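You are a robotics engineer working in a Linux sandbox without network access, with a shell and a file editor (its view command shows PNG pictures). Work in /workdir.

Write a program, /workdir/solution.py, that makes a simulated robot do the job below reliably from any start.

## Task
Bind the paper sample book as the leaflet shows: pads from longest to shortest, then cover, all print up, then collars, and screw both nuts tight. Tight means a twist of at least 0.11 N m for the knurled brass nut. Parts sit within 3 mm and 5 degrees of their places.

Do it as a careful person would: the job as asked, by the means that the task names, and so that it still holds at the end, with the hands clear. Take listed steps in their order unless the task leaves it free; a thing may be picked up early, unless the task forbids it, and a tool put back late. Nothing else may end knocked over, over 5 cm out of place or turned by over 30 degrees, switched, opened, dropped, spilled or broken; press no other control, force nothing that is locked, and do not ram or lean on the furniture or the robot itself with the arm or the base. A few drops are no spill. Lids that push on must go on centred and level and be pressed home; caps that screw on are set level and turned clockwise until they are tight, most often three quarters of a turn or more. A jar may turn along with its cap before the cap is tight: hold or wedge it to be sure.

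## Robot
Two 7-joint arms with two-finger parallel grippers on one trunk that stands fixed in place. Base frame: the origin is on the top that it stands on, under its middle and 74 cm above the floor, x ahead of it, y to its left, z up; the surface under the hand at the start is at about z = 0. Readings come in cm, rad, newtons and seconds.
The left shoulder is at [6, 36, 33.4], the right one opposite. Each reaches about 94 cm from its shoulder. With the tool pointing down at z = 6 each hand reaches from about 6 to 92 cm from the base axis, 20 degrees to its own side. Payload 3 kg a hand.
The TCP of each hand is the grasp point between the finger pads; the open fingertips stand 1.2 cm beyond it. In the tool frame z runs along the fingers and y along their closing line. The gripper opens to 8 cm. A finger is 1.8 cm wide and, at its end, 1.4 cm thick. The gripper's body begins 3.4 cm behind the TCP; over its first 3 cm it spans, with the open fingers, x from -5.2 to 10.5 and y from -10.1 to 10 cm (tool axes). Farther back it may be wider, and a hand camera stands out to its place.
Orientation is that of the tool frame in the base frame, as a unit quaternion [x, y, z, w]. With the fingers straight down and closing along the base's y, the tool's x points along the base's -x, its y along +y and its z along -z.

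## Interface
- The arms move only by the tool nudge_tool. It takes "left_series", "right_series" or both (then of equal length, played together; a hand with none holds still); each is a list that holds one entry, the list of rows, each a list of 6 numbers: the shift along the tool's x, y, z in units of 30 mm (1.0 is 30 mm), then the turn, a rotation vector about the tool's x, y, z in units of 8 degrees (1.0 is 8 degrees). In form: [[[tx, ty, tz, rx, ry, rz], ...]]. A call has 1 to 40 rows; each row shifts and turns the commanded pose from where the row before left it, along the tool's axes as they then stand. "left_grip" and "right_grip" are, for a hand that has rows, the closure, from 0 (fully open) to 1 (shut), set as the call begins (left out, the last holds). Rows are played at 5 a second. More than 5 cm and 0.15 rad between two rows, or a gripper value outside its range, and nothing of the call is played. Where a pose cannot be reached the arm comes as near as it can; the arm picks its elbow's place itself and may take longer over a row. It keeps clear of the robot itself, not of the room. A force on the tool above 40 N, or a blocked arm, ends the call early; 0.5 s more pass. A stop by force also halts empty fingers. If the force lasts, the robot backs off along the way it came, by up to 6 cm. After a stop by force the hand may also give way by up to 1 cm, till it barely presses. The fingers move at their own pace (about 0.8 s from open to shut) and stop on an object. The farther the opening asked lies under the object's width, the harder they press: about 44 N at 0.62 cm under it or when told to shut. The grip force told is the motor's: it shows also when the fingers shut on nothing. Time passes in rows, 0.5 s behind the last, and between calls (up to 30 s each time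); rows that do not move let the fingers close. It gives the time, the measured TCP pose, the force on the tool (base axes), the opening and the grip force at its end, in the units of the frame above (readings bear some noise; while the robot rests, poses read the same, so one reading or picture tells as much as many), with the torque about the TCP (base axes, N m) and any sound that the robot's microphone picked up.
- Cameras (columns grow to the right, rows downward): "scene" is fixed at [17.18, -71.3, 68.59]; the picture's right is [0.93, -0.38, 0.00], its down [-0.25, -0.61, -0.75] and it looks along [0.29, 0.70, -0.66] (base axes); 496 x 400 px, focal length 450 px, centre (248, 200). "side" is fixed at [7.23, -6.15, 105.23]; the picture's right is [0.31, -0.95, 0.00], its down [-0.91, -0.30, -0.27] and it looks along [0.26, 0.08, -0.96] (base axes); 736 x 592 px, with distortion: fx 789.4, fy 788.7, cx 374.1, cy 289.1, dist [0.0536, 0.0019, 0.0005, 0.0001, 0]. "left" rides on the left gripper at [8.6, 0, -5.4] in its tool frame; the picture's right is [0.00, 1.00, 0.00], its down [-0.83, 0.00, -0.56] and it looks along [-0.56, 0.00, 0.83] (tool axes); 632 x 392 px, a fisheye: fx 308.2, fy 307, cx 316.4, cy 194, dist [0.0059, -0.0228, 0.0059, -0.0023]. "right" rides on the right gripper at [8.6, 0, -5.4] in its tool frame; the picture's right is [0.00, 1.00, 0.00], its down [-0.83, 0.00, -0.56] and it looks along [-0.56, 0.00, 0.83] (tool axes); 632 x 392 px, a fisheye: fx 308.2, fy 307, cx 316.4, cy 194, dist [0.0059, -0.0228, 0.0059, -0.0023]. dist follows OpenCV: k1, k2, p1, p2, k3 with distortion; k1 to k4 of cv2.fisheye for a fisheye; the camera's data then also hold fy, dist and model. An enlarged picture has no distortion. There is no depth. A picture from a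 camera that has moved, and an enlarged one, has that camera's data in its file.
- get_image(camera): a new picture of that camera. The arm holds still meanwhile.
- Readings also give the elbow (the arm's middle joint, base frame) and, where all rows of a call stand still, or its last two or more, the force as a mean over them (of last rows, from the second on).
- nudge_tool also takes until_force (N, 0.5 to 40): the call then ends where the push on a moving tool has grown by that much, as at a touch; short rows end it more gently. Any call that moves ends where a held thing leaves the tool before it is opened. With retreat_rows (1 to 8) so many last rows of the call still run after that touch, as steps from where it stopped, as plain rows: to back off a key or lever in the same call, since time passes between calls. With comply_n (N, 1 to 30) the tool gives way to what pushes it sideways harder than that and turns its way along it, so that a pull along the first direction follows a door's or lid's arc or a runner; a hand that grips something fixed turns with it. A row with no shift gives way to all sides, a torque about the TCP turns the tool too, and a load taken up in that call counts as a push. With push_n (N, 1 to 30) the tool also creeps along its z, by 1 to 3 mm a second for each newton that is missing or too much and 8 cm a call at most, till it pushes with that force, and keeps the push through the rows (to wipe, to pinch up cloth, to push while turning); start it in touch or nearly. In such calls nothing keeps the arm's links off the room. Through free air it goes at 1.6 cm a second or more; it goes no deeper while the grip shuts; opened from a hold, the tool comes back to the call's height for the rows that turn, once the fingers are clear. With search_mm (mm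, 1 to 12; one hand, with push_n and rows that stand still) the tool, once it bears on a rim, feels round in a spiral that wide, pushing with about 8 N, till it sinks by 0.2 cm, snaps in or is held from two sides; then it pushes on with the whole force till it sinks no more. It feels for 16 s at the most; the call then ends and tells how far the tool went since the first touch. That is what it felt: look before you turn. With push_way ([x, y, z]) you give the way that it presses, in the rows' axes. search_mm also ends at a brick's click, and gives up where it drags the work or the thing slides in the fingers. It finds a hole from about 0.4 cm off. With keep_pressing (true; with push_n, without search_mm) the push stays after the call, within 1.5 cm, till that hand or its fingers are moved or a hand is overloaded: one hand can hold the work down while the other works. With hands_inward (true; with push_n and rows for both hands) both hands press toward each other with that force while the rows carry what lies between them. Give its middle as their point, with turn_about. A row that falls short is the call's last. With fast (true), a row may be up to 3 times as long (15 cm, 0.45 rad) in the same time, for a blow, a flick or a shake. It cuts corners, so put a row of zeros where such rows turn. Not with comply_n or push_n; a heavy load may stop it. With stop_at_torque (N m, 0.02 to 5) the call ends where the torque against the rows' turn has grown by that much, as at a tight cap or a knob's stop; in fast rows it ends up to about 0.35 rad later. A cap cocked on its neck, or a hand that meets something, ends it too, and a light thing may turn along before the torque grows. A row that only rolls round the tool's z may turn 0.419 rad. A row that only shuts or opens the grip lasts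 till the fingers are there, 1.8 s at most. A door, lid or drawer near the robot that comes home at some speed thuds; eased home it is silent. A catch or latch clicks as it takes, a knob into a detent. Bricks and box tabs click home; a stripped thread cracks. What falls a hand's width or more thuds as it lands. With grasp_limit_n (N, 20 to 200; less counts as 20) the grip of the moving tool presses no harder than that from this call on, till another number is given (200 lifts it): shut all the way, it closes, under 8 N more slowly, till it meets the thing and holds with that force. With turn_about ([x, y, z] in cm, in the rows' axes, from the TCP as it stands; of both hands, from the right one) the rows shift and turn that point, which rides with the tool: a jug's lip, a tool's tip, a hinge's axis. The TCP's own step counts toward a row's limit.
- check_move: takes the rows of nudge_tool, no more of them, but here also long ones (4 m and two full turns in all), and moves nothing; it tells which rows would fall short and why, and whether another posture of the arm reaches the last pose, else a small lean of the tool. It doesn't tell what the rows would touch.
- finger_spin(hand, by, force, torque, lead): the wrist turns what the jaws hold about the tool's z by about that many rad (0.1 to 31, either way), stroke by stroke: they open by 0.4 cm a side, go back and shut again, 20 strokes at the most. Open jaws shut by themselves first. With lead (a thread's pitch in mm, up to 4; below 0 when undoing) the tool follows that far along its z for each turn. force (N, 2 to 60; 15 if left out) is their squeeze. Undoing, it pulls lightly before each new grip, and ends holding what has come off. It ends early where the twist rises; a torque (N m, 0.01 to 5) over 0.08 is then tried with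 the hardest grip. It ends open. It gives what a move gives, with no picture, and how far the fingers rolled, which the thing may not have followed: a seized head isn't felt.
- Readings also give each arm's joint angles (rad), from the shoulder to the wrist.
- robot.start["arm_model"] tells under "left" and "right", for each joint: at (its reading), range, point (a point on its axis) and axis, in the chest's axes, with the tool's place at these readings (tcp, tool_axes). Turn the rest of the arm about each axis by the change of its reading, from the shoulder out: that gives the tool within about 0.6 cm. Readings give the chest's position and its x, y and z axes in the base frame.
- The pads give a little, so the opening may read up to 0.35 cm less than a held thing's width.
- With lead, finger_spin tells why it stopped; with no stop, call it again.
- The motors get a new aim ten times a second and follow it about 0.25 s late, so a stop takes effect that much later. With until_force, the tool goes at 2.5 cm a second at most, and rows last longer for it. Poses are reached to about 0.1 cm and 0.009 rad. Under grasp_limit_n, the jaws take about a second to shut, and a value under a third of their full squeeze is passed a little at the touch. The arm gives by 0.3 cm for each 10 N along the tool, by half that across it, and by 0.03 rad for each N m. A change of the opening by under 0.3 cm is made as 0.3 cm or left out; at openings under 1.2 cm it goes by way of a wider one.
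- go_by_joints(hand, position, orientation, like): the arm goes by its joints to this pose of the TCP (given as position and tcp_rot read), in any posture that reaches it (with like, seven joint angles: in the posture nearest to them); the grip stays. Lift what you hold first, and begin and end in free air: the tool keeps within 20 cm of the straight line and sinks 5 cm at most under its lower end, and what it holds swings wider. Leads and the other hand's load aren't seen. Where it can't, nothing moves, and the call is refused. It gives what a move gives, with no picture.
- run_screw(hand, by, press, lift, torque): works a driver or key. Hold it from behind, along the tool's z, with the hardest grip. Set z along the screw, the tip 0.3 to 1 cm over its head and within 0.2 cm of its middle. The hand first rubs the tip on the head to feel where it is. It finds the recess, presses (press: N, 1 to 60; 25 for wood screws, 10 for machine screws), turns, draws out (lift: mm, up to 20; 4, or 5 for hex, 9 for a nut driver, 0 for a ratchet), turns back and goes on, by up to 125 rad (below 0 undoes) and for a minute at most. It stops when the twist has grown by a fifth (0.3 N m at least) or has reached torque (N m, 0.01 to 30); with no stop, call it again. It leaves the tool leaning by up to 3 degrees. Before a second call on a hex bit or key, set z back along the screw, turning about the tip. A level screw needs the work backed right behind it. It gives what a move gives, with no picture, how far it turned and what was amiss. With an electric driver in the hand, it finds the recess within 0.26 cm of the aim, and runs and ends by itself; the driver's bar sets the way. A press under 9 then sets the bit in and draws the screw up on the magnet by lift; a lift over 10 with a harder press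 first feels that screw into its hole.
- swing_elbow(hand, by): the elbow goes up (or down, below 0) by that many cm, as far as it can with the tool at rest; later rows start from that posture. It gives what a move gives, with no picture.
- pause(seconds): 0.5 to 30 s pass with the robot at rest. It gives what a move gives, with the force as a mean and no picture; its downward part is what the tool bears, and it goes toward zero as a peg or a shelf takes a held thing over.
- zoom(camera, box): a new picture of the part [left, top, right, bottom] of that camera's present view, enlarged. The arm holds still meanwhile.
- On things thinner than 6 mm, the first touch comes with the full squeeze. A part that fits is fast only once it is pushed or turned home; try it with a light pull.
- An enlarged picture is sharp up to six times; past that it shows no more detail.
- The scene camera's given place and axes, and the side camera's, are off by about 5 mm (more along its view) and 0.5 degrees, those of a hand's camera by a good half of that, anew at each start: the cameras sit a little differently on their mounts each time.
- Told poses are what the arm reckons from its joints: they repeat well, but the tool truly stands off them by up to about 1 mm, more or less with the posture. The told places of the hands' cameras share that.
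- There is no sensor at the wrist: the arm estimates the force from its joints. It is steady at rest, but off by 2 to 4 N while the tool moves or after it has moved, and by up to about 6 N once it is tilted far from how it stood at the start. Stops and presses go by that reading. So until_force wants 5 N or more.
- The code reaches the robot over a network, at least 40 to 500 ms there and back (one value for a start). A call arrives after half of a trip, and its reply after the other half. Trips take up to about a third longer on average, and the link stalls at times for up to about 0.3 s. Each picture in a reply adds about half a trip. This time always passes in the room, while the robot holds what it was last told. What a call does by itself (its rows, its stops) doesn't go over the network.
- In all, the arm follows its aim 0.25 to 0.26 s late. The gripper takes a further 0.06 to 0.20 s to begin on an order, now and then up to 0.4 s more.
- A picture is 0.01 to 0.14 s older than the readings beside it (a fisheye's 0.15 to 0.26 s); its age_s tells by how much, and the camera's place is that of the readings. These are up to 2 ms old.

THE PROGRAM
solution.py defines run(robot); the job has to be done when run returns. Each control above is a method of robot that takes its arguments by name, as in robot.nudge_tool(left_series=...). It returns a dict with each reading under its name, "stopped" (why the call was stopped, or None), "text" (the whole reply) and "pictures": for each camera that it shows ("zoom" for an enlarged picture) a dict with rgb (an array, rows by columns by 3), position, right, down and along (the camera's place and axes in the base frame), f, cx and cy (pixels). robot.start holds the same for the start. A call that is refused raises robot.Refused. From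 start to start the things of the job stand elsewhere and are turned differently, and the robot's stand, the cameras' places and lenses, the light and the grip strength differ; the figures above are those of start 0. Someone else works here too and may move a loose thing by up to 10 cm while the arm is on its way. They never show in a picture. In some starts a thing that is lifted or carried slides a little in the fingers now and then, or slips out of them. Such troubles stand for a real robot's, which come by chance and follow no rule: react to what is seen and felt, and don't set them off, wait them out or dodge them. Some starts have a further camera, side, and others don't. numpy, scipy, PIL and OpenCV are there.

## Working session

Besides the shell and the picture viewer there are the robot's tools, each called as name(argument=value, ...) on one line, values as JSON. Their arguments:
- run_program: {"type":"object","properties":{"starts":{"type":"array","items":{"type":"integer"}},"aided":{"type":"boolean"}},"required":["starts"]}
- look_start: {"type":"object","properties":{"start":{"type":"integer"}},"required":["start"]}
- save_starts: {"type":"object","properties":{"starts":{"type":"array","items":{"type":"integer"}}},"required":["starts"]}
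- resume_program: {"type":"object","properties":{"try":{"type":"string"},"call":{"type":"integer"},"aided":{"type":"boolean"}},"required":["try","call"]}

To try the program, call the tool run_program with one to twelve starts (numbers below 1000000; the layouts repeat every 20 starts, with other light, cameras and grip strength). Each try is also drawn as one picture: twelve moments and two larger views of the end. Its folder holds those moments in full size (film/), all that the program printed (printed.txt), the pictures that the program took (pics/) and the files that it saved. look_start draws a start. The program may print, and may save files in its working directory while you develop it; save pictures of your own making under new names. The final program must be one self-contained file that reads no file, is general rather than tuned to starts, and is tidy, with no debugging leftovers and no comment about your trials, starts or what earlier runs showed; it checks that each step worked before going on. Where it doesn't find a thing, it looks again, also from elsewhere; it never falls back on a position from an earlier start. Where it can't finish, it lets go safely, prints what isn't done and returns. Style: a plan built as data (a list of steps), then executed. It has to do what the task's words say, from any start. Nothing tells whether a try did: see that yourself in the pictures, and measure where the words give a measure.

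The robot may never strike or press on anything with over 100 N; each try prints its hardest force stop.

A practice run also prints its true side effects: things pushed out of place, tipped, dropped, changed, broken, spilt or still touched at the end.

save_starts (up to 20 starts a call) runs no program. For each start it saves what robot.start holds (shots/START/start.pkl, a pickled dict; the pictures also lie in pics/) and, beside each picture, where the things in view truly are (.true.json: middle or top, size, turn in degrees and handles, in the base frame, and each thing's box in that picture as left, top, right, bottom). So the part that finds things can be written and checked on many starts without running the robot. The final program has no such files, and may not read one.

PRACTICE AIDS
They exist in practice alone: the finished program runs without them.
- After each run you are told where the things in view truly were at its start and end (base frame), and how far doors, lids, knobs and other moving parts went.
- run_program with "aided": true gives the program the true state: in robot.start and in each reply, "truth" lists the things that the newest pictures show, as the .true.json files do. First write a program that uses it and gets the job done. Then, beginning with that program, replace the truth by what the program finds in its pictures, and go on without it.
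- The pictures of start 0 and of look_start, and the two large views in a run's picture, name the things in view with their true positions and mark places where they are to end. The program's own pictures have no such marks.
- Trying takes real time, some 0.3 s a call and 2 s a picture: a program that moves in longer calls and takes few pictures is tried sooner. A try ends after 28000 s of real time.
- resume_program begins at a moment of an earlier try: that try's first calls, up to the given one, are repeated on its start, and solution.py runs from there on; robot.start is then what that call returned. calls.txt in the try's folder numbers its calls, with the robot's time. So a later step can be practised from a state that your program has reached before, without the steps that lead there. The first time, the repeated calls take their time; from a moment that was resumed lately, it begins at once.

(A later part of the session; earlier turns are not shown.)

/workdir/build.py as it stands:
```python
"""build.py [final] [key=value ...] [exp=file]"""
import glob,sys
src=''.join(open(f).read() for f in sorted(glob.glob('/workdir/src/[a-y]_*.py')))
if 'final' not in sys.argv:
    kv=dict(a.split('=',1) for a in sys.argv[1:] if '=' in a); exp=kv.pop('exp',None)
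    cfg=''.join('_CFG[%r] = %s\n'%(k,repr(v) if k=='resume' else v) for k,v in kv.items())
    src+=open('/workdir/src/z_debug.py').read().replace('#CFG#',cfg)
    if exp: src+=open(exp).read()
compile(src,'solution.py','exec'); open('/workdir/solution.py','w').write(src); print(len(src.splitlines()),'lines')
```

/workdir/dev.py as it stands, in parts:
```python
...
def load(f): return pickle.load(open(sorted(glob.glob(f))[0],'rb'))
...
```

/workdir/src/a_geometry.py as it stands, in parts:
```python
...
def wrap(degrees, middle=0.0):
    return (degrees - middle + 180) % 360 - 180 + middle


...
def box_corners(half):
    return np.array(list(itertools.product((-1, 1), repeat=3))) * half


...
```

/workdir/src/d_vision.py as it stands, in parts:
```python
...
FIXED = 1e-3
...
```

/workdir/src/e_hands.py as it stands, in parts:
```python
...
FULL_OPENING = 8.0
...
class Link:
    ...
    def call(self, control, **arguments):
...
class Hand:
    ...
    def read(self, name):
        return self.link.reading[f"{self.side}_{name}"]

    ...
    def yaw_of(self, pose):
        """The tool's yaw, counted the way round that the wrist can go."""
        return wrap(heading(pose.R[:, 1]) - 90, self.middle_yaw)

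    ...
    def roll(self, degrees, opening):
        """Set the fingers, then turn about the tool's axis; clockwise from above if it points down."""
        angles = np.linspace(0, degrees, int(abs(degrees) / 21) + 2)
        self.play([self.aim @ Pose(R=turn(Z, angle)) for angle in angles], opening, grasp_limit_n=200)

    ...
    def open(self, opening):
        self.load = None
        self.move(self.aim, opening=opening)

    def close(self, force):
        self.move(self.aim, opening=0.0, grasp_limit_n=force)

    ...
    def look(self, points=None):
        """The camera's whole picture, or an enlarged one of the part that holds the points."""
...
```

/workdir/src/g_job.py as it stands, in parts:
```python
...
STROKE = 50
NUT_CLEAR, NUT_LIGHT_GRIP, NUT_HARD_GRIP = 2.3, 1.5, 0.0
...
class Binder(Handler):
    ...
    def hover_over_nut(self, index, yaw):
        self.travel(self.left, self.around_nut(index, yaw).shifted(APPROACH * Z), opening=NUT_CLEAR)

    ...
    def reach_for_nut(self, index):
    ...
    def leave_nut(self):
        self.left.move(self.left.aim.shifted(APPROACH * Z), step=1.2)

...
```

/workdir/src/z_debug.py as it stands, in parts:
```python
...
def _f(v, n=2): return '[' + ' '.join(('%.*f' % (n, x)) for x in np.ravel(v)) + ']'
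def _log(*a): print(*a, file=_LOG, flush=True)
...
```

```bash
cd /workdir; sed -n 55,175p runs/030_start0/log.txt | cut -c1-240
```

```text
  #723 l  t879.8 r390 [28.05 11.39 8.18] y-52 p0 o1.76/17 F[-2 0 -1] M[0.07 -0.20 -0.01]    
  #724 l  t882.3 r414 [28.06 11.41 8.18] y48 p-0 o2.34/0 F[1 2 -1] M[-0.17 0.11 -0.01]    
  #725 l  t884.5 r436 [28.06 11.36 8.16] y-53 p0 o1.76/17 F[-1 3 0] M[-0.23 -0.09 -0.04]    
  #726 l  t886.7 r456 [28.08 11.40 8.16] y48 p-0 o2.34/0 F[-0 1 -0] M[-0.02 -0.15 -0.04]    
  #727 l  t889.6 r475 [28.06 11.37 8.15] y-52 p0 o1.68/21 F[1 2 -1] M[-0.09 0.13 -0.10]    
  #728 l open t891.3 r479 [28.11 11.36 8.16] y-52 p0 o2.26/0 F[-1 1 -0] M[0.01 -0.10 -0.05]    
STROKE 20 Mz -0.10 -0.05 z 7.33
   TRUTH  [('back boa', '[29.50 2.60 3.90]', -93.0), ('knurled ', '[28.10 11.40 7.30]', 19.0), ('knurled ', '[31.70 11.30 7.80]', 60.0)]
  #730 l  t893.4 r481 [28.06 11.30 8.17] y48 p-0 o2.26/0 F[1 2 -2] M[-0.11 0.05 0.02]    
  #731 l  t895.5 r491 [28.10 11.38 8.15] y-52 p0 o1.76/19 F[1 2 -0] M[-0.08 -0.08 0.08]    
  #732 l open t896.5 r495 [28.10 11.38 8.15] y-52 p0 o2.34/0 F[0 1 -0] M[-0.08 -0.02 0.02]    
STROKE 21 Mz 0.08 0.02 z 7.31
   TRUTH  [('back boa', '[29.50 2.60 3.90]', -92.0), ('knurled ', '[28.10 11.40 7.30]', -73.0), ('knurled ', '[31.70 11.30 7.80]', 60.0)]
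  #734 l  t898.7 r502 [28.07 11.42 8.18] y48 p0 o2.34/0 F[0 2 0] M[-0.13 -0.03 0.01]    
  #735 l  t901.4 r515 [28.11 11.37 8.13] y-52 p0 o1.68/18 F[-0 1 -1] M[-0.11 -0.08 -0.07]    
  #736 l open t902.8 r521 [28.11 11.37 8.13] y-52 p0 o2.26/0 F[0 1 -2] M[-0.15 -0.05 -0.09]    
STROKE 22 Mz -0.07 -0.09 z 7.29
   TRUTH  [('back boa', '[29.50 2.50 3.90]', -93.0), ('knurled ', '[28.10 11.40 7.30]', -121.0), ('knurled ', '[31.70 11.20 7.80]', 60.0)]
  #738 l  t905.1 r531 [28.06 11.39 8.05] y48 p-0 o2.26/0 F[0 1 0] M[-0.08 -0.01 -0.04]    
  #739 l  t918.3 r588 [28.08 11.35 8.09] y19 p0 o2.77/0 F[-0 2 -0] M[-0.03 -0.05 0.03] STOP the twist at the wrist rose to the torque asked for  fingers rolled: 0.384 | strokes: 2 | stopped: the twist at the wrist rose to the torque asked f
STROKE spin 0
   TRUTH  [('back boa', '[29.50 2.60 3.90]', -93.0), ('knurled ', '[28.10 11.40 7.30]', -123.0), ('knurled ', '[31.70 11.30 7.80]', 60.0)]
  #741 l  t920.0 r596 [28.08 11.37 8.12] y48 p-0 o2.26/0 F[1 2 -0] M[-0.11 0.02 -0.02]    
  #742 l  t934.2 r660 [28.15 11.39 8.09] y-19 p-0 o2.77/0 F[1 1 -1] M[-0.19 0.02 -0.05] STOP the twist at the wrist rose to the torque asked for  fingers rolled: 1.065 | strokes: 3 | stopped: the twist at the wrist rose to the torque asked 
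STROKE spin 1
   TRUTH  [('back boa', '[29.50 2.60 3.90]', -92.0), ('knurled ', '[28.00 11.50 7.30]', -125.0), ('knurled ', '[31.60 11.30 7.80]', 60.0)]
  #744 l  t936.9 r669 [28.10 11.42 8.17] y48 p-0 o2.26/0 F[-0 1 -1] M[-0.03 -0.11 -0.08]    
  #745 l  t953.4 r754 [28.06 11.41 8.12] y-47 p0 o2.81/0 F[-1 2 -1] M[-0.09 -0.14 0.02]   fingers rolled: 1.501 | strokes: 3 
STROKE spin 2
   TRUTH  [('back boa', '[29.50 2.60 3.90]', -92.0), ('knurled ', '[28.10 11.50 7.30]', -127.0), ('knurled ', '[31.60 11.30 7.80]', 60.0)]
  #747 l  t956.9 r771 [28.02 11.39 8.10] y48 p0 o2.30/0 F[-0 3 0] M[-0.29 0.00 0.01]    
  #748 l  t957.9 r776 [28.02 11.39 8.10] y48 p0 o1.64/44 F[0 3 0] M[-0.39 0.02 0.14]    
  #749 l  t958.9 r783 [28.10 11.40 8.10] y42 p0 o1.64/44 F[1 3 -1] M[-0.26 -0.08 0.36]    
  #750 l  t959.8 r790 [28.14 11.42 8.09] y37 p0 o1.64/44 F[1 1 0] M[-0.16 -0.11 0.12]    
  #751 l  t960.8 r796 [28.12 11.43 8.09] y30 p0 o1.64/44 F[-0 2 -1] M[-0.23 -0.13 0.19]    
  #752 l  t961.8 r803 [28.15 11.44 8.09] y24 p0 o1.64/44 F[-1 3 2] M[-0.21 -0.26 0.13]    
  #753 l  t962.8 r809 [28.11 11.43 8.09] y18 p0 o1.64/44 F[1 5 2] M[-0.22 0.01 0.17]    
  #754 l  t963.8 r816 [28.17 11.47 8.08] y13 p0 o1.64/44 F[1 1 -1] M[-0.14 -0.07 0.35]    
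  #755 l open t965.2 r825 [28.11 11.37 8.14] y12 p-0 o2.26/0 F[-0 3 -1] M[-0.24 0.01 0.05]    
STROKE hard 0 m0 0.14 [0.36 0.12 0.19 0.13 0.17 0.35] opened 0.05
   TRUTH  [('back boa', '[29.50 2.60 3.90]', -93.0), ('knurled ', '[28.10 11.50 7.30]', -162.0), ('knurled ', '[31.70 11.30 7.80]', 60.0)]
  #757 l  t967.2 r837 [28.12 11.42 8.15] y48 p0 o2.26/0 F[-1 1 -1] M[0.02 -0.17 0.08]    
  #758 l  t968.1 r843 [28.12 11.42 8.15] y48 p0 o1.68/44 F[-0 1 0] M[0.00 -0.07 0.12]    
  #759 l  t969.1 r850 [28.13 11.42 8.15] y43 p-0 o1.68/44 F[3 6 2] M[-0.39 -0.16 0.36]    
  #760 l  t970.1 r857 [28.12 11.42 8.15] y36 p-0 o1.68/44 F[-1 1 -1] M[-0.21 -0.06 0.18]    
  #761 l  t971.1 r865 [28.13 11.42 8.16] y30 p-0 o1.72/44 F[-0 1 -1] M[-0.01 -0.01 0.07]    
  #762 l  t972.1 r871 [28.12 11.42 8.16] y24 p-0 o1.68/44 F[1 2 1] M[-0.07 -0.13 0.01]    
  #763 l  t973.1 r877 [28.07 11.44 8.13] y18 p-0 o1.64/44 F[1 3 0] M[-0.16 -0.03 -0.02]    
  #764 l  t974.0 r883 [28.07 11.45 8.13] y12 p-0 o1.64/44 F[0 3 0] M[-0.23 0.10 0.15]    
  #765 l open t975.0 r888 [28.07 11.45 8.12] y12 p-0 o2.34/0 F[1 3 0] M[-0.22 0.08 -0.05]    
STROKE hard 1 m0 0.12 [0.36 0.18 0.07 0.01 -0.02 0.15] opened -0.05
   TRUTH  [('back boa', '[29.50 2.70 3.90]', -93.0), ('knurled ', '[28.20 11.50 7.30]', -167.0), ('knurled ', '[31.70 11.40 7.80]', 60.0)]
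  #767 l  t976.9 r899 [28.08 11.40 8.15] y48 p0 o2.34/0 F[0 3 -2] M[-0.16 -0.05 -0.06]    
  #768 l  t977.7 r902 [28.06 11.45 10.60] y48 p0 o2.34/0 F[0 2 -3] M[-0.06 -0.17 -0.14]    
  #771 l travel<stand_over t980.1 r911 [31.77 11.33 11.51] y0 p0 o2.34/0 F[-1 2 -1] M[-0.14 -0.05 -0.04]    [0.49 -0.07 0.29 2.86 0.07 0.35 0.72]
  fit003 match_posts<locate_posts s0.91 [29.94 11.38 7.57] y86.9 T0.0 0.1s 
  #773 l  t982.3 r923 [31.76 11.32 11.14] y47 p0 o2.34/0 F[-2 2 -0] M[-0.18 -0.26 0.01]    
  #774 l settle t983.5 r928 [31.77 11.26 8.68] y47 p0 o2.34/0 F[0 2 0] M[-0.12 0.06 -0.01]    
  #775 l  t985.7 r939 [31.76 11.28 8.66] y-53 p-0 o1.76/17 F[-1 2 1] M[-0.11 -0.09 -0.02]    
  #776 l  t987.9 r949 [31.74 11.33 8.62] y47 p-0 o2.34/0 F[-1 3 -1] M[-0.24 -0.15 -0.07]    
  #777 l  t989.8 r960 [31.74 11.32 8.59] y-53 p-0 o1.76/17 F[-0 1 2] M[-0.11 0.01 0.04]    
  #778 l  t992.0 r963 [31.75 11.35 8.62] y47 p-0 o2.34/0 F[0 1 -1] M[-0.11 0.00 -0.09]    
  #779 l  t994.2 r973 [31.76 11.31 8.59] y-53 p-0 o1.68/21 F[-2 1 0] M[-0.16 -0.33 -0.08]    
  #780 l  t996.4 r975 [31.75 11.34 8.65] y47 p-0 o2.26/0 F[-0 2 -1] M[-0.18 -0.05 -0.01]    
  #781 l  t998.3 r983 [31.76 11.32 8.61] y-53 p-0 o1.72/16 F[-1 2 0] M[-0.29 0.01 0.03]    
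  #782 l  t1000.5 r987 [31.76 11.36 8.56] y47 p0 o2.30/0 F[1 1 -1] M[-0.07 0.09 -0.03]    
  #783 l  t1002.5 r994 [31.75 11.34 8.56] y-53 p-0 o1.76/17 F[-1 3 0] M[-0.16 -0.04 0.03]    
  #784 l  t1004.9 r997 [31.74 11.35 8.59] y47 p-0 o2.34/0 F[1 1 0] M[-0.07 0.03 -0.01]    
  #785 l  t1007.1 r1006 [31.74 11.33 8.56] y-53 p-0 o1.76/16 F[0 1 -1] M[-0.19 -0.01 -0.06]    
  #786 l  t1009.3 r1009 [31.74 11.36 8.52] y47 p0 o2.34/0 F[1 1 -2] M[-0.13 0.02 -0.07]    
  #787 l  t1011.5 r1020 [31.76 11.30 8.50] y-53 p0 o1.68/21 F[-1 2 -1] M[-0.27 -0.13 0.02]    
  #788 l  t1013.6 r1023 [31.73 11.35 8.54] y47 p-0 o2.26/0 F[0 3 -1] M[-0.27 -0.06 0.03]    
  #789 l  t1015.6 r1033 [31.73 11.32 8.51] y-53 p-0 o1.72/17 F[-1 1 -0] M[-0.04 -0.26 -0.03]    
  #790 l  t1018.0 r1036 [31.75 11.35 8.50] y47 p0 o2.30/0 F[-1 1 -2] M[-0.09 -0.18 0.12]    
  #791 l  t1020.4 r1046 [31.78 11.30 8.46] y-53 p0 o1.76/17 F[-1 1 -0] M[-0.06 -0.20 -0.13]    
  #792 l  t1022.6 r1050 [31.82 11.33 8.42] y47 p0 o2.34/0 F[0 2 -1] M[-0.16 -0.08 -0.05]    
  #793 l  t1024.8 r1061 [31.78 11.31 8.49] y-53 p0 o1.76/17 F[-0 2 -1] M[-0.17 -0.01 -0.07]    
  #794 l  t1027.0 r1064 [31.76 11.35 8.49] y47 p-0 o2.34/0 F[-0 2 -0] M[-0.17 -0.13 -0.02]    
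  #795 l  t1029.2 r1076 [31.74 11.36 8.46] y-53 p-0 o1.68/21 F[-1 0 1] M[-0.02 -0.16 -0.11]    
  #796 l  t1031.3 r1079 [31.77 11.37 8.39] y47 p-0 o2.26/0 F[0 2 -1] M[-0.17 -0.02 -0.11]    
  #797 l  t1034.6 r1095 [31.82 11.33 8.41] y-53 p0 o1.68/21 F[-0 2 0] M[-0.13 -0.11 -0.03]    
  #798 l  t1037.5 r1099 [31.84 11.33 8.42] y47 p-0 o2.30/0 F[-0 1 -2] M[-0.04 -0.06 -0.03]    
  #799 l  t1039.5 r1107 [31.81 11.34 8.40] y-53 p0 o1.76/16 F[0 2 1] M[-0.11 -0.07 -0.09]    
  #800 l  t1041.7 r1111 [31.79 11.33 8.35] y47 p0 o2.34/0 F[-1 2 -1] M[-0.16 -0.12 -0.10]    
  #801 l  t1043.9 r1121 [31.80 11.33 8.32] y-53 p0 o1.76/17 F[-0 2 -1] M[-0.17 -0.06 -0.06]    
  #802 l  t1046.3 r1125 [31.78 11.33 8.32] y47 p-0 o2.34/0 F[-2 1 0] M[-0.12 0.02 -0.18]    
  #803 l  t1049.2 r1139 [31.83 11.34 8.33] y-53 p-0 o1.68/21 F[-1 2 -1] M[-0.07 -0.23 -0.16]    
  #804 l  t1051.2 r1142 [31.83 11.30 8.43] y47 p0 o2.26/0 F[0 2 -0] M[0.00 0.02 -0.11]    
  #805 l  t1053.2 r1150 [31.80 11.33 8.40] y-53 p0 o1.72/17 F[0 5 -1] M[-0.18 -0.08 -0.02]    
  #806 l  t1056.1 r1154 [31.79 11.34 8.32] y47 p0 o2.30/0 F[-0 3 -0] M[-0.25 -0.16 -0.04]    
  #807 l  t1058.3 r1165 [31.81 11.30 8.31] y-53 p-0 o1.76/17 F[1 2 2] M[-0.18 0.14 0.01]    
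  #808 l  t1060.5 r1168 [31.79 11.29 8.30] y47 p-0 o2.34/0 F[0 2 0] M[-0.13 -0.03 0.02]    
  #809 l  t1062.7 r1178 [31.78 11.34 8.27] y-53 p-0 o1.76/17 F[1 2 -2] M[-0.17 0.02 -0.04]    
  #810 l  t1064.8 r1182 [31.80 11.32 8.26] y47 p-0 o2.34/0 F[-0 2 -0] M[-0.10 -0.04 0.02]    
  #811 l  t1067.2 r1193 [31.79 11.32 8.23] y-53 p0 o1.68/21 F[-0 2 -0] M[-0.07 -0.13 0.03]    
  #812 l  t1069.3 r1196 [31.77 11.34 8.27] y47 p0 o2.26/0 F[-0 2 -2] M[-0.26 -0.06 -0.04]    
  #813 l  t1071.5 r1206 [31.78 11.34 8.23] y-53 p0 o1.72/16 F[-1 2 0] M[-0.15 -0.09 0.00]    
  #814 l  t1073.9 r1209 [31.75 11.37 8.27] y47 p0 o2.30/0 F[0 1 -1] M[-0.06 0.00 -0.03]    
  #815 l  t1075.9 r1218 [31.76 11.36 8.23] y-53 p-0 o1.76/17 F[-0 0 -1] M[-0.13 -0.09 -0.02]    
  #816 l open t1076.9 r1220 [31.76 11.36 8.23] y-53 p-0 o2.34/0 F[0 1 -1] M[-0.10 -0.09 -0.01]    
STROKE 20 Mz -0.02 -0.01 z 7.33
   TRUTH  [('back boa', '[29.70 2.70 3.90]', -92.0), ('knurled ', '[28.10 11.60 7.30]', -166.0), ('knurled ', '[31.70 11.40 7.30]', 142.0)]
  #818 l  t1079.0 r1222 [31.78 11.29 8.16] y47 p-0 o2.34/0 F[-1 2 -1] M[-0.10 -0.14 0.00]    
  #819 l  t1081.7 r1234 [31.84 11.30 8.14] y-53 p-0 o1.68/20 F[0 4 -1] M[-0.24 0.00 -0.10]    
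  #820 l open t1082.7 r1237 [31.83 11.31 8.14] y-53 p-0 o2.26/0 F[-0 3 -1] M[-0.25 -0.03 -0.07]    
STROKE 21 Mz -0.10 -0.07 z 7.31
   TRUTH  [('back boa', '[29.60 2.70 3.90]', -92.0), ('knurled ', '[28.20 11.60 7.30]', -167.0), ('knurled ', '[31.80 11.40 7.30]', 55.0)]
  #822 l  t1084.8 r1238 [31.82 11.35 8.21] y47 p-0 o2.26/0 F[0 2 -0] M[-0.13 -0.10 -0.19]    
  #823 l  t1087.3 r1250 [31.84 11.35 8.18] y-53 p-0 o1.68/21 F[0 0 0] M[0.17 -0.05 0.08]    
  #824 l open t1088.7 r1254 [31.84 11.36 8.17] y-53 p-0 o2.26/0 F[-0 -0 0] M[0.12 -0.07 0.05]    
STROKE 22 Mz 0.08 0.05 z 7.29
   TRUTH  [('back boa', '[29.60 2.70 3.90]', -93.0), ('knurled ', '[28.20 11.60 7.30]', -167.0), ('knurled ', '[31.80 11.40 7.30]', -15.0)]
  #826 l  t1091.1 r1255 [31.79 11.35 8.08] y47 p0 o2.26/0 F[-1 0 -1] M[-0.02 -0.14 -0.09]    
  #827 l  t1093.0 r1263 [31.82 11.34 8.12] y-53 p-0 o1.72/19 F[-1 4 -1] M[-0.18 -0.09 -0.04]    
  #828 l open t1094.0 r1268 [31.82 11.34 8.11] y-53 p0 o2.30/0 F[0 2 -1] M[-0.17 -0.02 -0.01]    
STROKE 23 Mz -0.04 -0.01 z 7.27
   TRUTH  [('back boa', '[29.60 2.50 3.90]', -94.0), ('knurled ', '[28.40 11.40 7.30]', -167.0), ('knurled ', '[32.00 11.20 7.30]', -26.0)]
  #830 l  t1096.1 r1277 [31.78 11.31 8.13] y47 p0 o2.30/0 F[-1 1 -1] M[-0.11 -0.05 -0.06]    
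  #831 l  t1098.5 r1286 [31.83 11.29 8.12] y-53 p0 o1.72/19 F[0 3 0] M[-0.31 0.13 -0.02]    
  #832 l open t1099.9 r1293 [31.83 11.29 8.11] y-53 p0 o2.30/0 F[0 3 0] M[-0.30 0.10 -0.07]    
STROKE 24 Mz -0.02 -0.07 z 7.24
```

```bash
cd /workdir; for s in 205 206; do echo "=== $s"; grep -E "PROBE|NUTS|STEP 1[4-8]|SETBACK|GAP|TWIST" runs/052_start$s/log.txt | awk '/TWIST/{printf "%s ", $2; next} {print ""; print}' | grep -v '^$' | cut -c1-260; done; for s in 64 208; do echo "=== $s"; grep -E "NUTS|STEP 1[6-7]|TWIST" runs/052_start$s/log.txt | awk '/TWIST/{printf "%s ", $2; next} {print ""; print}' | grep -v '^$' | cut -c1-260; done; sed -n 175,215p runs/030_start0/log.txt | grep -A1 STROKE | cut -c1-200
```

```text
=== 205
== STEP 14 run the first nut down calls 601 clock 977 real 1171
  GAP 0 0.45 [('[29.60 -4.20 3.90]', -87.0), ('[31.00 4.60 7.80]', 131.0), ('[27.40 4.50 7.80]', 147.0)]
  NUTS reach [('[29.6 3.9]', -87.0), ('[31.0 7.8]', 131.0), ('[27.4 7.8]', 147.0)]
  GAP 0 -0.03 [('[29.20 -4.50 3.90]', -91.0), ('[31.20 4.30 7.80]', 127.0), ('[27.60 4.40 7.30]', 74.0)]
== STEP 15 run the second nut down calls 688 clock 1163 real 1733
  GAP 1 0.45 [('[29.20 -4.50 3.90]', -91.0), ('[31.20 4.30 7.80]', 127.0), ('[27.60 4.40 7.30]', 74.0)]
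  NUTS reach [('[29.2 3.9]', -91.0), ('[31.2 7.8]', 127.0), ('[27.6 7.3]', 74.0)]
  GAP 1 -0.07 [('[29.30 -4.50 3.90]', -91.0), ('[31.20 4.30 7.30]', 39.0), ('[27.60 4.40 7.30]', 75.0)]
== STEP 16 tighten the first nut calls 761 clock 1320 real 2318
  NUTS reach [('[29.7 3.9]', -87.0), ('[31.1 7.3]', 43.0), ('[27.5 7.3]', 79.0)]
0.11 0.16 0.16 0.19 0.12 0.18 0.17 
  NUTS stroke [('[29.7 3.9]', -87.0), ('[31.1 7.3]', 43.0), ('[27.5 7.2]', -8.0)]
== STEP 17 tighten the second nut calls 794 clock 1372 real 2682
  NUTS reach [('[29.7 3.9]', -87.0), ('[31.1 7.3]', 43.0), ('[27.5 7.2]', -38.0)]
0.13 0.10 0.14 0.12 0.16 0.18 0.06 
  NUTS stroke [('[29.7 3.9]', -87.0), ('[31.1 7.2]', -46.0), ('[27.5 7.2]', -38.0)]
0.16 0.24 0.18 0.28 0.20 0.19 0.13 
  NUTS stroke [('[29.7 3.9]', -87.0), ('[31.1 7.2]', -103.0), ('[27.5 7.2]', -36.0)]
== STEP 18 take the hands away calls 845 clock 1451 real 3256
  NUTS reach [('[29.7 3.9]', -87.0), ('[31.1 7.2]', -120.0), ('[27.5 7.2]', -36.0)]
0.05 0.07 -0.01 0.07 0.06 0.31 0.23 0.15 0.07 0.01 0.09 0.30 0.19 0.12 0.09 0.02 
  PROBE 0 0.05/6 0.07/0 -0.01/0 0.07/2 0.06/5 0.31/1 0.23/0 0.15/0 0.07/0 0.01/0 0.09/0 0.30/0 0.19/0 0.12/0 0.09/0 0.02/0
  NUTS reach [('[29.7 3.9]', -87.0), ('[31.2 7.2]', -120.0), ('[27.6 7.2]', -50.0)]
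0.17 0.08 0.11 -0.05 0.20 0.28 0.17 0.10 0.01 -0.01 0.17 0.18 0.12 0.15 0.04 -0.03 
  PROBE 1 0.17/0 0.08/0 0.11/0 -0.05/0 0.20/0 0.28/0 0.17/0 0.10/0 0.01/0 -0.01/0 0.17/0 0.18/0 0.12/0 0.15/0 0.04/0 -0.03/0
=== 206
== STEP 14 run the first nut down calls 600 clock 889 real 1156
  GAP 0 0.45 [('[29.40 7.00 3.90]', -90.0), ('[27.70 15.80 7.80]', -153.0), ('[31.30 15.80 7.80]', 58.0)]
  NUTS reach [('[29.4 3.9]', -90.0), ('[27.7 7.8]', -153.0), ('[31.3 7.8]', 58.0)]
  GAP 0 -0.03 [('[28.80 6.90 3.90]', -94.0), ('[27.60 15.80 7.30]', 144.0), ('[31.20 15.50 7.80]', 54.0)]
== STEP 15 run the second nut down calls 685 clock 1055 real 1672
  GAP 1 0.45 [('[28.80 6.90 3.90]', -94.0), ('[27.60 15.80 7.30]', 144.0), ('[31.20 15.50 7.80]', 54.0)]
  NUTS reach [('[28.8 3.9]', -94.0), ('[27.6 7.3]', 144.0), ('[31.2 7.8]', 54.0)]
  GAP 1 -0.03 [('[28.80 6.90 3.90]', -95.0), ('[27.80 15.80 7.30]', 144.0), ('[31.30 15.50 7.30]', -35.0)]
== STEP 16 tighten the first nut calls 757 clock 1198 real 2334
  NUTS reach [('[29.3 3.9]', -90.0), ('[27.6 7.3]', 149.0), ('[31.2 7.3]', -31.0)]
0.11 0.03 0.02 -0.04 0.29 0.16 0.02 
  NUTS stroke [('[29.3 3.9]', -90.0), ('[27.6 7.2]', 59.0), ('[31.2 7.3]', -31.0)]
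0.01 0.11 0.26 0.38 0.14 0.22 0.06 
  NUTS stroke [('[29.3 3.9]', -90.0), ('[27.6 7.2]', 16.0), ('[31.2 7.3]', -31.0)]
== STEP 17 tighten the second nut calls 806 clock 1270 real 2851
  NUTS reach [('[29.3 3.9]', -91.0), ('[27.6 7.2]', 16.0), ('[31.2 7.3]', -32.0)]
0.09 0.03 0.10 0.16 0.15 0.06 0.01 
  NUTS stroke [('[29.4 3.9]', -91.0), ('[27.7 7.2]', 16.0), ('[31.3 7.2]', -122.0)]
0.14 0.04 0.00 0.14 0.31 0.17 0.34 
  NUTS stroke [('[29.4 3.9]', -91.0), ('[27.7 7.2]', 16.0), ('[31.3 7.2]', 174.0)]
== STEP 18 take the hands away calls 856 clock 1341 real 3439
  NUTS reach [('[29.4 3.9]', -91.0), ('[27.7 7.2]', 16.0), ('[31.3 7.2]', 174.0)]
0.34 0.25 0.10 0.01 0.04 0.31 0.28 0.25 0.18 0.09 0.06 0.26 0.26 0.23 0.10 0.09 
  PROBE 0 0.34/1 0.25/0 0.10/0 0.01/0 0.04/0 0.31/0 0.28/0 0.25/0 0.18/0 0.09/0 0.06/0 0.26/0 0.26/0 0.23/0 0.10/0 0.09/0
  NUTS reach [('[29.4 3.9]', -91.0), ('[27.8 7.2]', 15.0), ('[31.4 7.2]', 174.0)]
0.12 -0.02 0.13 0.33 0.24 0.27 0.14 0.07 0.11 0.32 0.37 0.15 0.14 -0.04 0.16 0.36 
  PROBE 1 0.12/0 -0.02/0 0.13/0 0.33/0 0.24/0 0.27/0 0.14/0 0.07/0 0.11/0 0.32/0 0.37/0 0.15/0 0.14/0 -0.04/0 0.16/0 0.36/0
=== 64
  NUTS reach [('[29.4 3.9]', -90.0), ('[27.6 7.8]', -2.0), ('[31.2 7.8]', 39.0)]
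  NUTS reach [('[29.2 3.9]', -91.0), ('[27.6 7.3]', 79.0), ('[31.2 7.8]', 39.0)]
== STEP 16 tighten the first nut calls 795 clock 1139 real 1871
  NUTS reach [('[29.4 3.9]', -90.0), ('[27.5 7.3]', 80.0), ('[31.1 7.3]', 23.0)]
0.02 0.01 0.04 0.00 0.07 0.07 0.00 
  NUTS stroke [('[29.4 3.9]', -90.0), ('[27.5 7.3]', -15.0), ('[31.1 7.3]', 23.0)]
0.13 0.10 0.14 0.08 -0.02 0.01 0.15 
  NUTS stroke [('[29.4 3.9]', -90.0), ('[27.5 7.3]', -85.0), ('[31.1 7.3]', 24.0)]
0.19 0.11 0.19 0.06 0.05 0.02 0.23 
  NUTS stroke [('[29.4 3.9]', -90.0), ('[27.5 7.3]', -120.0), ('[31.1 7.3]', 24.0)]
== STEP 17 tighten the second nut calls 868 clock 1234 real 2510
  NUTS reach [('[29.4 3.9]', -90.0), ('[27.5 7.3]', -133.0), ('[31.1 7.3]', 24.0)]
0.12 0.13 -0.03 0.12 0.14 0.03 0.19 
  NUTS stroke [('[29.4 3.9]', -90.0), ('[27.5 7.3]', -133.0), ('[31.1 7.3]', -76.0)]
0.17 0.16 0.20 0.22 0.13 0.09 0.11 
  NUTS stroke [('[29.4 3.9]', -90.0), ('[27.5 7.2]', -133.0), ('[31.1 7.2]', -141.0)]
  NUTS reach [('[29.4 3.9]', -90.0), ('[27.6 7.2]', -133.0), ('[31.2 7.2]', -155.0)]
0.06 0.07 0.01 0.06 0.12 0.11 0.12 0.13 0.15 0.20 0.10 0.15 0.07 0.00 0.09 0.10 
  NUTS reach [('[29.4 3.9]', -90.0), ('[27.6 7.2]', 175.0), ('[31.2 7.2]', -154.0)]
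0.09 0.05 -0.01 0.09 0.12 0.23 0.16 0.09 0.06 -0.02 0.05 0.22 0.16 -0.01 0.01 -0.03 
=== 208
  NUTS reach [('[29.6 3.9]', -89.0), ('[27.6 7.8]', 112.0), ('[31.2 7.8]', -57.0)]
  NUTS reach [('[29.4 3.9]', -90.0), ('[27.6 7.3]', -157.0), ('[31.2 7.8]', -58.0)]
== STEP 16 tighten the first nut calls 691 clock 1043 real 1724
  NUTS reach [('[29.6 3.9]', -89.0), ('[27.6 7.3]', -156.0), ('[31.2 7.3]', -68.0)]
0.00 -0.04 0.06 0.03 0.04 0.01 0.06 
  NUTS stroke [('[29.6 3.9]', -89.0), ('[27.5 7.3]', 104.0), ('[31.1 7.3]', -68.0)]
0.10 0.00 0.15 0.07 0.10 0.13 0.07 
  NUTS stroke [('[29.6 3.9]', -89.0), ('[27.5 7.3]', 25.0), ('[31.1 7.3]', -67.0)]
0.23 0.14 0.11 0.15 0.10 0.11 0.09 
  NUTS stroke [('[29.6 3.9]', -89.0), ('[27.6 7.2]', -31.0), ('[31.2 7.3]', -67.0)]
== STEP 17 tighten the second nut calls 760 clock 1134 real 2385
  NUTS reach [('[29.6 3.9]', -89.0), ('[27.6 7.2]', -53.0), ('[31.2 7.3]', -67.0)]
0.02 0.05 0.03 0.08 0.04 0.13 0.10 
  NUTS stroke [('[29.6 3.9]', -89.0), ('[27.6 7.2]', -53.0), ('[31.2 7.3]', -157.0)]
0.08 0.03 -0.03 0.05 0.04 0.13 0.19 
  NUTS stroke [('[29.6 3.9]', -89.0), ('[27.6 7.2]', -53.0), ('[31.2 7.2]', 133.0)]
0.07 -0.02 -0.04 0.06 0.18 0.15 0.08 
  NUTS stroke [('[29.6 3.9]', -89.0), ('[27.6 7.2]', -53.0), ('[31.2 7.2]', 109.0)]
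0.17 0.10 0.04 -0.02 0.08 0.20 0.14 
  NUTS stroke [('[29.6 3.9]', -89.0), ('[27.6 7.2]', -53.0), ('[31.2 7.2]', 106.0)]
  NUTS reach [('[29.6 3.9]', -89.0), ('[27.6 7.2]', -53.0), ('[31.2 7.2]', 106.0)]
0.07 0.14 0.13 0.10 0.15 0.07 0.15 0.19 0.09 0.07 0.02 -0.03 0.00 0.12 0.20 0.11 
  NUTS reach [('[29.6 3.9]', -89.0), ('[27.6 7.2]', -113.0), ('[31.2 7.2]', 108.0)]
0.03 -0.05 0.05 0.10 0.12 0.04 0.02 -0.06 0.03 0.19 0.11 0.05 0.06 -0.05 0.08 0.16 
STROKE 24 Mz -0.02 -0.07 z 7.24
   TRUTH  [('back boa', '[29.60 2.60 3.90]', -93.0), ('knurled ', '[28.30 11.50 7.30]', -167.0), ('knurled ', '[31.80 11.30 7.30]', -43.0)]
--
STROKE 25 Mz -0.03 -0.03 z 7.22
   TRUTH  [('back boa', '[29.60 2.70 3.90]', -93.0), ('knurled ', '[28.20 11.60 7.30]', -167.0), ('knurled ', '[31.80 11.40 7.30]', -44.0)]
--
STROKE 26 Mz -0.07 -0.10 z 7.20
   TRUTH  [('back boa', '[29.50 2.70 3.90]', -93.0), ('knurled ', '[28.20 11.60 7.30]', -167.0), ('knurled ', '[31.80 11.40 7.30]', -44.0)]
--
STROKE hard 0 m0 -0.10 [-0.14 0.19] opened 0.06
   TRUTH  [('back boa', '[29.50 2.70 3.90]', -93.0), ('knurled ', '[28.20 11.60 7.30]', -167.0), ('knurled ', '[31.80 11.40 7.30]', -45.0)]
--
STROKE hard 1 m0 0.01 [-0.05 0.19] opened 0.00
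   TRUTH  [('back boa', '[29.50 2.70 3.90]', -93.0), ('knurled ', '[28.20 11.60 7.30]', -167.0), ('knurled ', '[31.80 11.40 7.30]', -48.0)]
--
STROKE hard 2 m0 0.07 [0.00 0.15] opened 0.01
   TRUTH  [('back boa', '[29.50 2.70 3.90]', -93.0), ('knurled ', '[28.20 11.60 7.30]', -167.0), ('knurled ', '[31.80 11.40 7.30]', -52.0)]
--
STROKE hard 3 m0 -0.09 [0.21 -0.15] opened -0.12
   TRUTH  [('back boa', '[29.50 2.70 3.90]', -93.0), ('knurled ', '[28.20 11.60 7.30]', -167.0), ('knurled ', '[31.80 11.40 7.30]', -63.0)]
```

```bash
cd /workdir
cat > exp/e6.py <<'EOF'

def _mz(h): return h.read('moment')[2]
def _yaws(b):
    b.left.look(b.book @ box_corners((1.5, 3, 1)))
    out = []
    for i in (0, 1):
        T = [t for t in _S.get('truth') or [] if 'nut' in t['name'] and np.linalg.norm((b.book @ b.nuts[i].seat.p - t['centre'])[:2]) < 1.5]
        out.append(T[0]['yaw'] if T else np.nan)
    B = [t['yaw'] for t in _S.get('truth') or [] if 'back' in t['name']]
    return out, (B or [np.nan])[0]
def _trial(b, i, deg, wait=1.0):
    L = b.left
    L.roll(deg, 0.0); m0 = _mz(L); o = L.opening
    L.link.call('pause', seconds=wait); m1 = _mz(L)
    L.open(NUT_CLEAR); m2 = _mz(L)
    L.link.call('pause', seconds=wait); m3 = _mz(L)
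    return m0 - m3, m1 - m3, m2 - m3, o
def _series(b, i, steps, tag, stall=6):
    L = b.left
    used = wrap(STROKE - (L.yaw_of(L.aim) - (b.book.yaw - 90)))
    y0 = _yaws(b)[0][i]; still = 0; total = 0
    for deg in steps:
        if used + deg > 2 * STROKE: L.roll(-72, NUT_CLEAR); used -= 72
        if used + deg < 0: L.roll(72, NUT_CLEAR); used += 72
        if still and deg > 6: deg = 6
        a, c, d, o = _trial(b, i, deg); used += deg
        ys, B = _yaws(b); moved = wrap(y0 - ys[i]); y0 = ys[i] if ys[i] == ys[i] else y0; total += moved if moved == moved else 0
        _log('  TT %s nut%d by %d moved %.0f total %.0f yaws %s book %s | first %.3f mean %.3f opened %.3f o%.2f' % (tag, i, deg, moved, total, ys, B, a, c, d, o))
        still = still + 1 if abs(moved) < 1.5 else 0
        if still >= stall: break
def _experiment(b):
    L = b.left
    b.hover_over_nut(1, STROKE)
    for s in (0.5, 2.0):
        v = []
        for _ in range(5): L.link.call('pause', seconds=s); v.append(_mz(L))
        _log('  NOISE', s, _f(v, 3))
    b.right.close(20)
    for i, tag in ((1, 'a'), (0, 'b'), (1, 'c')):
        b.reach_for_nut(i)
        _series(b, i, [12] * 30, tag)
        if tag != 'c': b.leave_nut()
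    _series(b, 1, [-4] * 14, 'undo', stall=14)
    _series(b, 1, [6] * 20, 'redo')
    b.right.open(FULL_OPENING); b.leave_nut()
EOF
python3 -c "
import pickle
for s in (206,211,208,64,205): print(s, pickle.load(open(f'runs/052_start{s}/state16.pkl','rb'))['calls'])"
python3 build.py resume=052_start206/state16.pkl exp=exp/e6.py pics=False limit=3000
```

```text
206 757
211 771
208 691
64 795
205 761
2154 lines
```

resume_program(try="052_start206", call=757, aided=true)

```text
start 206: the program ran to its end; ended at 1614 s after 293 calls; force stops 0; side effects: book back is still touched; pad purple is still touched; pad blue is still touched; picture: runs/053_start206/film.png
truly, at the start (base frame, cm): back board with posts middle [29.5, 7.0, 3.9], turned -90.0 degrees; purple paper pad middle [31.4, 34.1, 1.9], turned -89.0 degrees; blue paper pad middle [41.1, -22.7, 1.9], turned -89.0 degrees; green paper pad middle [23.9, -23.0, 1.9], turned -89.0 degrees; yellow paper pad middle [48.6, 34.5, 1.9], turned -89.0 degrees; orange paper pad middle [49.7, -22.5, 1.9], turned -89.0 degrees; red paper pad middle [22.8, 34.0, 1.9], turned -89.0 degrees; pink paper pad middle [40.0, 34.3, 1.9], turned -89.0 degrees; white paper pad middle [32.5, -22.8, 1.9], turned -89.0 degrees; front cover middle [44.0, 15.5, 1.8], turned -90.0 degrees; steel collar middle [39.2, -7.9, 0.4], turned 150.0 degrees; steel collar middle [49.5, 13.6, 0.4], turned -99.0 degrees; knurled brass nut middle [49.5, 19.5, 0.7], turned 167.0 degrees; knurled brass nut middle [38.9, 2.9, 0.7], turned 19.0 degrees; left pad board middle [35.7, 34.2, 0.8], turned -89.0 degrees; sample book leaflet middle [62.4, 6.2, 13.3], turned -89.0 degrees
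truly, at the end (base frame, cm): back board with posts middle [29.4, 6.9, 3.9], turned -91.0 degrees; purple paper pad middle [29.4, 7.0, 1.0], turned -91.0 degrees; blue paper pad middle [29.5, 7.7, 1.6], turned -91.0 degrees; green paper pad middle [29.5, 8.5, 2.2], turned -91.0 degrees; yellow paper pad middle [29.5, 9.2, 2.8], turned -91.0 degrees; orange paper pad middle [29.5, 9.9, 3.3], turned -91.0 degrees; red paper pad middle [29.5, 10.6, 3.9], turned -91.0 degrees; pink paper pad middle [29.5, 11.3, 4.5], turned -91.0 degrees; white paper pad middle [29.4, 12.0, 5.1], turned -91.0 degrees; front cover middle [29.5, 12.7, 5.6], turned -91.0 degrees; steel collar middle [27.8, 15.7, 6.1], turned 88.0 degrees; steel collar middle [31.3, 15.6, 6.1], turned -144.0 degrees; knurled brass nut middle [27.8, 15.7, 7.2], turned 16.0 degrees; knurled brass nut middle [31.4, 15.7, 7.2], turned 174.0 degrees; green work mat middle [29.5, 7.0, 0.2], turned -90.0 degrees; cover board middle [44.0, 7.0, 0.8], turned -90.0 degrees
```

```bash
cd /workdir; grep -E "TT|NOISE|SETBACK|Error" runs/053_start206/log.txt | cut -c1-200
```

```text
  NOISE 0.5 [-0.130 -0.130 -0.120 -0.130 -0.130]
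  NOISE 2.0 [-0.140 -0.130 -0.120 -0.120 -0.120]
  TT a nut1 by 12 moved 5 total 5 yaws [149.0, -36.0] book -90.0 | first 0.140 mean 0.050 opened 0.000 o1.64
  TT a nut1 by 12 moved 11 total 16 yaws [149.0, -47.0] book -90.0 | first 0.160 mean 0.060 opened 0.010 o1.64
  TT a nut1 by 12 moved 11 total 27 yaws [149.0, -58.0] book -90.0 | first 0.150 mean 0.050 opened 0.000 o1.64
  TT a nut1 by 12 moved 12 total 39 yaws [149.0, -70.0] book -91.0 | first 0.160 mean 0.100 opened 0.000 o1.64
  TT a nut1 by 12 moved 11 total 50 yaws [149.0, -81.0] book -91.0 | first 0.200 mean 0.090 opened 0.020 o1.64
  TT a nut1 by 12 moved 11 total 61 yaws [149.0, -92.0] book -91.0 | first 0.210 mean 0.110 opened 0.000 o1.64
  TT a nut1 by 12 moved 12 total 73 yaws [149.0, -104.0] book -91.0 | first 0.150 mean 0.060 opened 0.000 o1.64
  TT a nut1 by 12 moved 12 total 85 yaws [149.0, -116.0] book -91.0 | first 0.220 mean 0.080 opened 0.010 o1.64
  TT a nut1 by 12 moved 11 total 96 yaws [151.0, -127.0] book -91.0 | first 0.260 mean 0.050 opened 0.000 o1.64
  TT a nut1 by 12 moved 12 total 108 yaws [152.0, -139.0] book -91.0 | first 0.130 mean 0.020 opened 0.000 o1.64
  TT a nut1 by 12 moved 11 total 119 yaws [152.0, -150.0] book -91.0 | first 0.290 mean 0.100 opened 0.000 o1.64
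  TT a nut1 by 12 moved 12 total 131 yaws [152.0, -162.0] book -91.0 | first 0.250 mean 0.070 opened 0.000 o1.64
  TT a nut1 by 12 moved 11 total 142 yaws [152.0, -173.0] book -91.0 | first 0.220 mean 0.090 opened -0.010 o1.64
  TT a nut1 by 12 moved 10 total 152 yaws [152.0, 177.0] book -91.0 | first 0.270 mean 0.130 opened 0.010 o1.68
  TT a nut1 by 12 moved 3 total 155 yaws [152.0, 174.0] book -91.0 | first 0.130 mean 0.040 opened 0.000 o1.72
  TT a nut1 by 12 moved 0 total 155 yaws [152.0, 174.0] book -91.0 | first 0.030 mean -0.010 opened -0.010 o1.68
  TT a nut1 by 6 moved 0 total 155 yaws [152.0, 174.0] book -91.0 | first 0.110 mean 0.100 opened 0.000 o1.64
  TT a nut1 by 6 moved 0 total 155 yaws [152.0, 174.0] book -91.0 | first 0.390 mean 0.360 opened -0.010 o1.64
  TT a nut1 by 6 moved 0 total 155 yaws [152.0, 174.0] book -91.0 | first 0.300 mean 0.230 opened 0.000 o1.68
  TT a nut1 by 6 moved 0 total 155 yaws [152.0, 174.0] book -91.0 | first 0.240 mean 0.260 opened 0.010 o1.72
  TT a nut1 by 6 moved 0 total 155 yaws [152.0, 174.0] book -91.0 | first 0.140 mean 0.120 opened 0.000 o1.72
  TT b nut0 by 12 moved 10 total 10 yaws [142.0, 174.0] book -91.0 | first 0.040 mean -0.020 opened 0.010 o1.64
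  TT b nut0 by 12 moved 12 total 22 yaws [130.0, 174.0] book -91.0 | first 0.040 mean 0.040 opened 0.010 o1.64
  TT b nut0 by 12 moved 10 total 32 yaws [120.0, 174.0] book -91.0 | first -0.030 mean 0.050 opened 0.010 o1.64
  TT b nut0 by 12 moved 11 total 43 yaws [109.0, 175.0] book -91.0 | first -0.300 mean -0.090 opened -0.010 o1.64
  TT b nut0 by 12 moved 11 total 54 yaws [98.0, 175.0] book -91.0 | first -0.040 mean 0.180 opened 0.010 o1.64
  TT b nut0 by 12 moved 12 total 66 yaws [86.0, 175.0] book -91.0 | first -0.070 mean -0.050 opened -0.010 o1.64
  TT b nut0 by 12 moved 13 total 79 yaws [73.0, 175.0] book -91.0 | first 0.010 mean 0.020 opened 0.000 o1.64
  TT b nut0 by 12 moved 11 total 90 yaws [62.0, 175.0] book -91.0 | first 0.030 mean -0.020 opened -0.010 o1.64
  TT b nut0 by 12 moved 12 total 102 yaws [50.0, 175.0] book -91.0 | first 0.000 mean 0.220 opened -0.010 o1.64
  TT b nut0 by 12 moved 12 total 114 yaws [38.0, 176.0] book -91.0 | first -0.050 mean -0.160 opened -0.010 o1.64
  TT b nut0 by 12 moved 12 total 126 yaws [26.0, 176.0] book -91.0 | first 0.260 mean -0.030 opened 0.000 o1.64
  TT b nut0 by 12 moved 10 total 136 yaws [16.0, 176.0] book -91.0 | first 0.060 mean -0.050 opened -0.010 o1.64
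  TT b nut0 by 12 moved 0 total 136 yaws [16.0, 176.0] book -91.0 | first 0.080 mean 0.150 opened 0.010 o1.72
  TT b nut0 by 6 moved 0 total 136 yaws [16.0, 176.0] book -91.0 | first 0.140 mean 0.080 opened 0.000 o1.72
  TT b nut0 by 6 moved 0 total 136 yaws [16.0, 176.0] book -91.0 | first 0.120 mean 0.030 opened 0.000 o1.68
  TT b nut0 by 6 moved 0 total 136 yaws [16.0, 176.0] book -91.0 | first -0.070 mean -0.020 opened 0.000 o1.64
  TT b nut0 by 6 moved 0 total 136 yaws [16.0, 176.0] book -91.0 | first 0.130 mean 0.110 opened 0.000 o1.64
  TT b nut0 by 6 moved 0 total 136 yaws [16.0, 176.0] book -91.0 | first 0.210 mean 0.210 opened 0.020 o1.68
  TT c nut1 by 12 moved 0 total 0 yaws [16.0, 176.0] book -91.0 | first -0.010 mean -0.020 opened 0.000 o1.64
  TT c nut1 by 6 moved 0 total 0 yaws [16.0, 176.0] book -91.0 | first 0.220 mean 0.090 opened 0.010 o1.64
  TT c nut1 by 6 moved 2 total 2 yaws [16.0, 174.0] book -91.0 | first 0.420 mean 0.370 opened 0.000 o1.64
  TT c nut1 by 12 moved 0 total 2 yaws [16.0, 174.0] book -91.0 | first 0.140 mean 0.130 opened 0.000 o1.72
  TT c nut1 by 6 moved 0 total 2 yaws [16.0, 174.0] book -91.0 | first 0.150 mean 0.100 opened 0.010 o1.72
  TT c nut1 by 6 moved 0 total 2 yaws [16.0, 174.0] book -91.0 | first 0.030 mean -0.020 opened 0.010 o1.68
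  TT c nut1 by 6 moved 0 total 2 yaws [16.0, 174.0] book -91.0 | first 0.180 mean 0.140 opened 0.000 o1.64
  TT c nut1 by 6 moved 0 total 2 yaws [16.0, 174.0] book -91.0 | first 0.360 mean 0.320 opened 0.000 o1.64
  TT c nut1 by 6 moved 0 total 2 yaws [16.0, 174.0] book -91.0 | first 0.220 mean 0.170 opened 0.000 o1.68
  TT undo nut1 by -4 moved 0 total 0 yaws [16.0, 174.0] book -91.0 | first -0.040 mean 0.030 opened 0.000 o1.68
```

```bash
cd /workdir
ls runs/053_start206/pics | head -30; ls runs/053_start206/pics | wc -l; python3 - <<'EOF'
import glob,cv2,numpy as np
f=sorted(glob.glob('/workdir/runs/053_start206/pics/*zoom*.png'))+sorted(glob.glob('/workdir/runs/053_start206/pics/*zoom*.jpg'))
print(len(f))
ims=[cv2.imread(f[i]) for i in (1,2,3,17,18,19)]
print(ims[0].shape)
cv2.imwrite('/tmp/a.jpg',np.vstack([np.hstack(ims[:3]),np.hstack(ims[3:])]))
EOF
```

```text
1002_zoom.json
1002_zoom.png
1007_zoom.json
1007_zoom.png
1012_zoom.json
1012_zoom.png
1017_zoom.json
1017_zoom.png
1022_zoom.json
1022_zoom.png
1029_zoom.json
1029_zoom.png
1034_zoom.json
1034_zoom.png
1039_zoom.json
1039_zoom.png
1044_zoom.json
1044_zoom.png
1048_zoom.json
1048_zoom.png
1057_zoom.json
1057_zoom.png
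1062_zoom.json
1062_zoom.png
1067_zoom.json
1067_zoom.png
1072_zoom.json
1072_zoom.png
1077_zoom.json
1077_zoom.png
114
57
(632, 632, 3)
```

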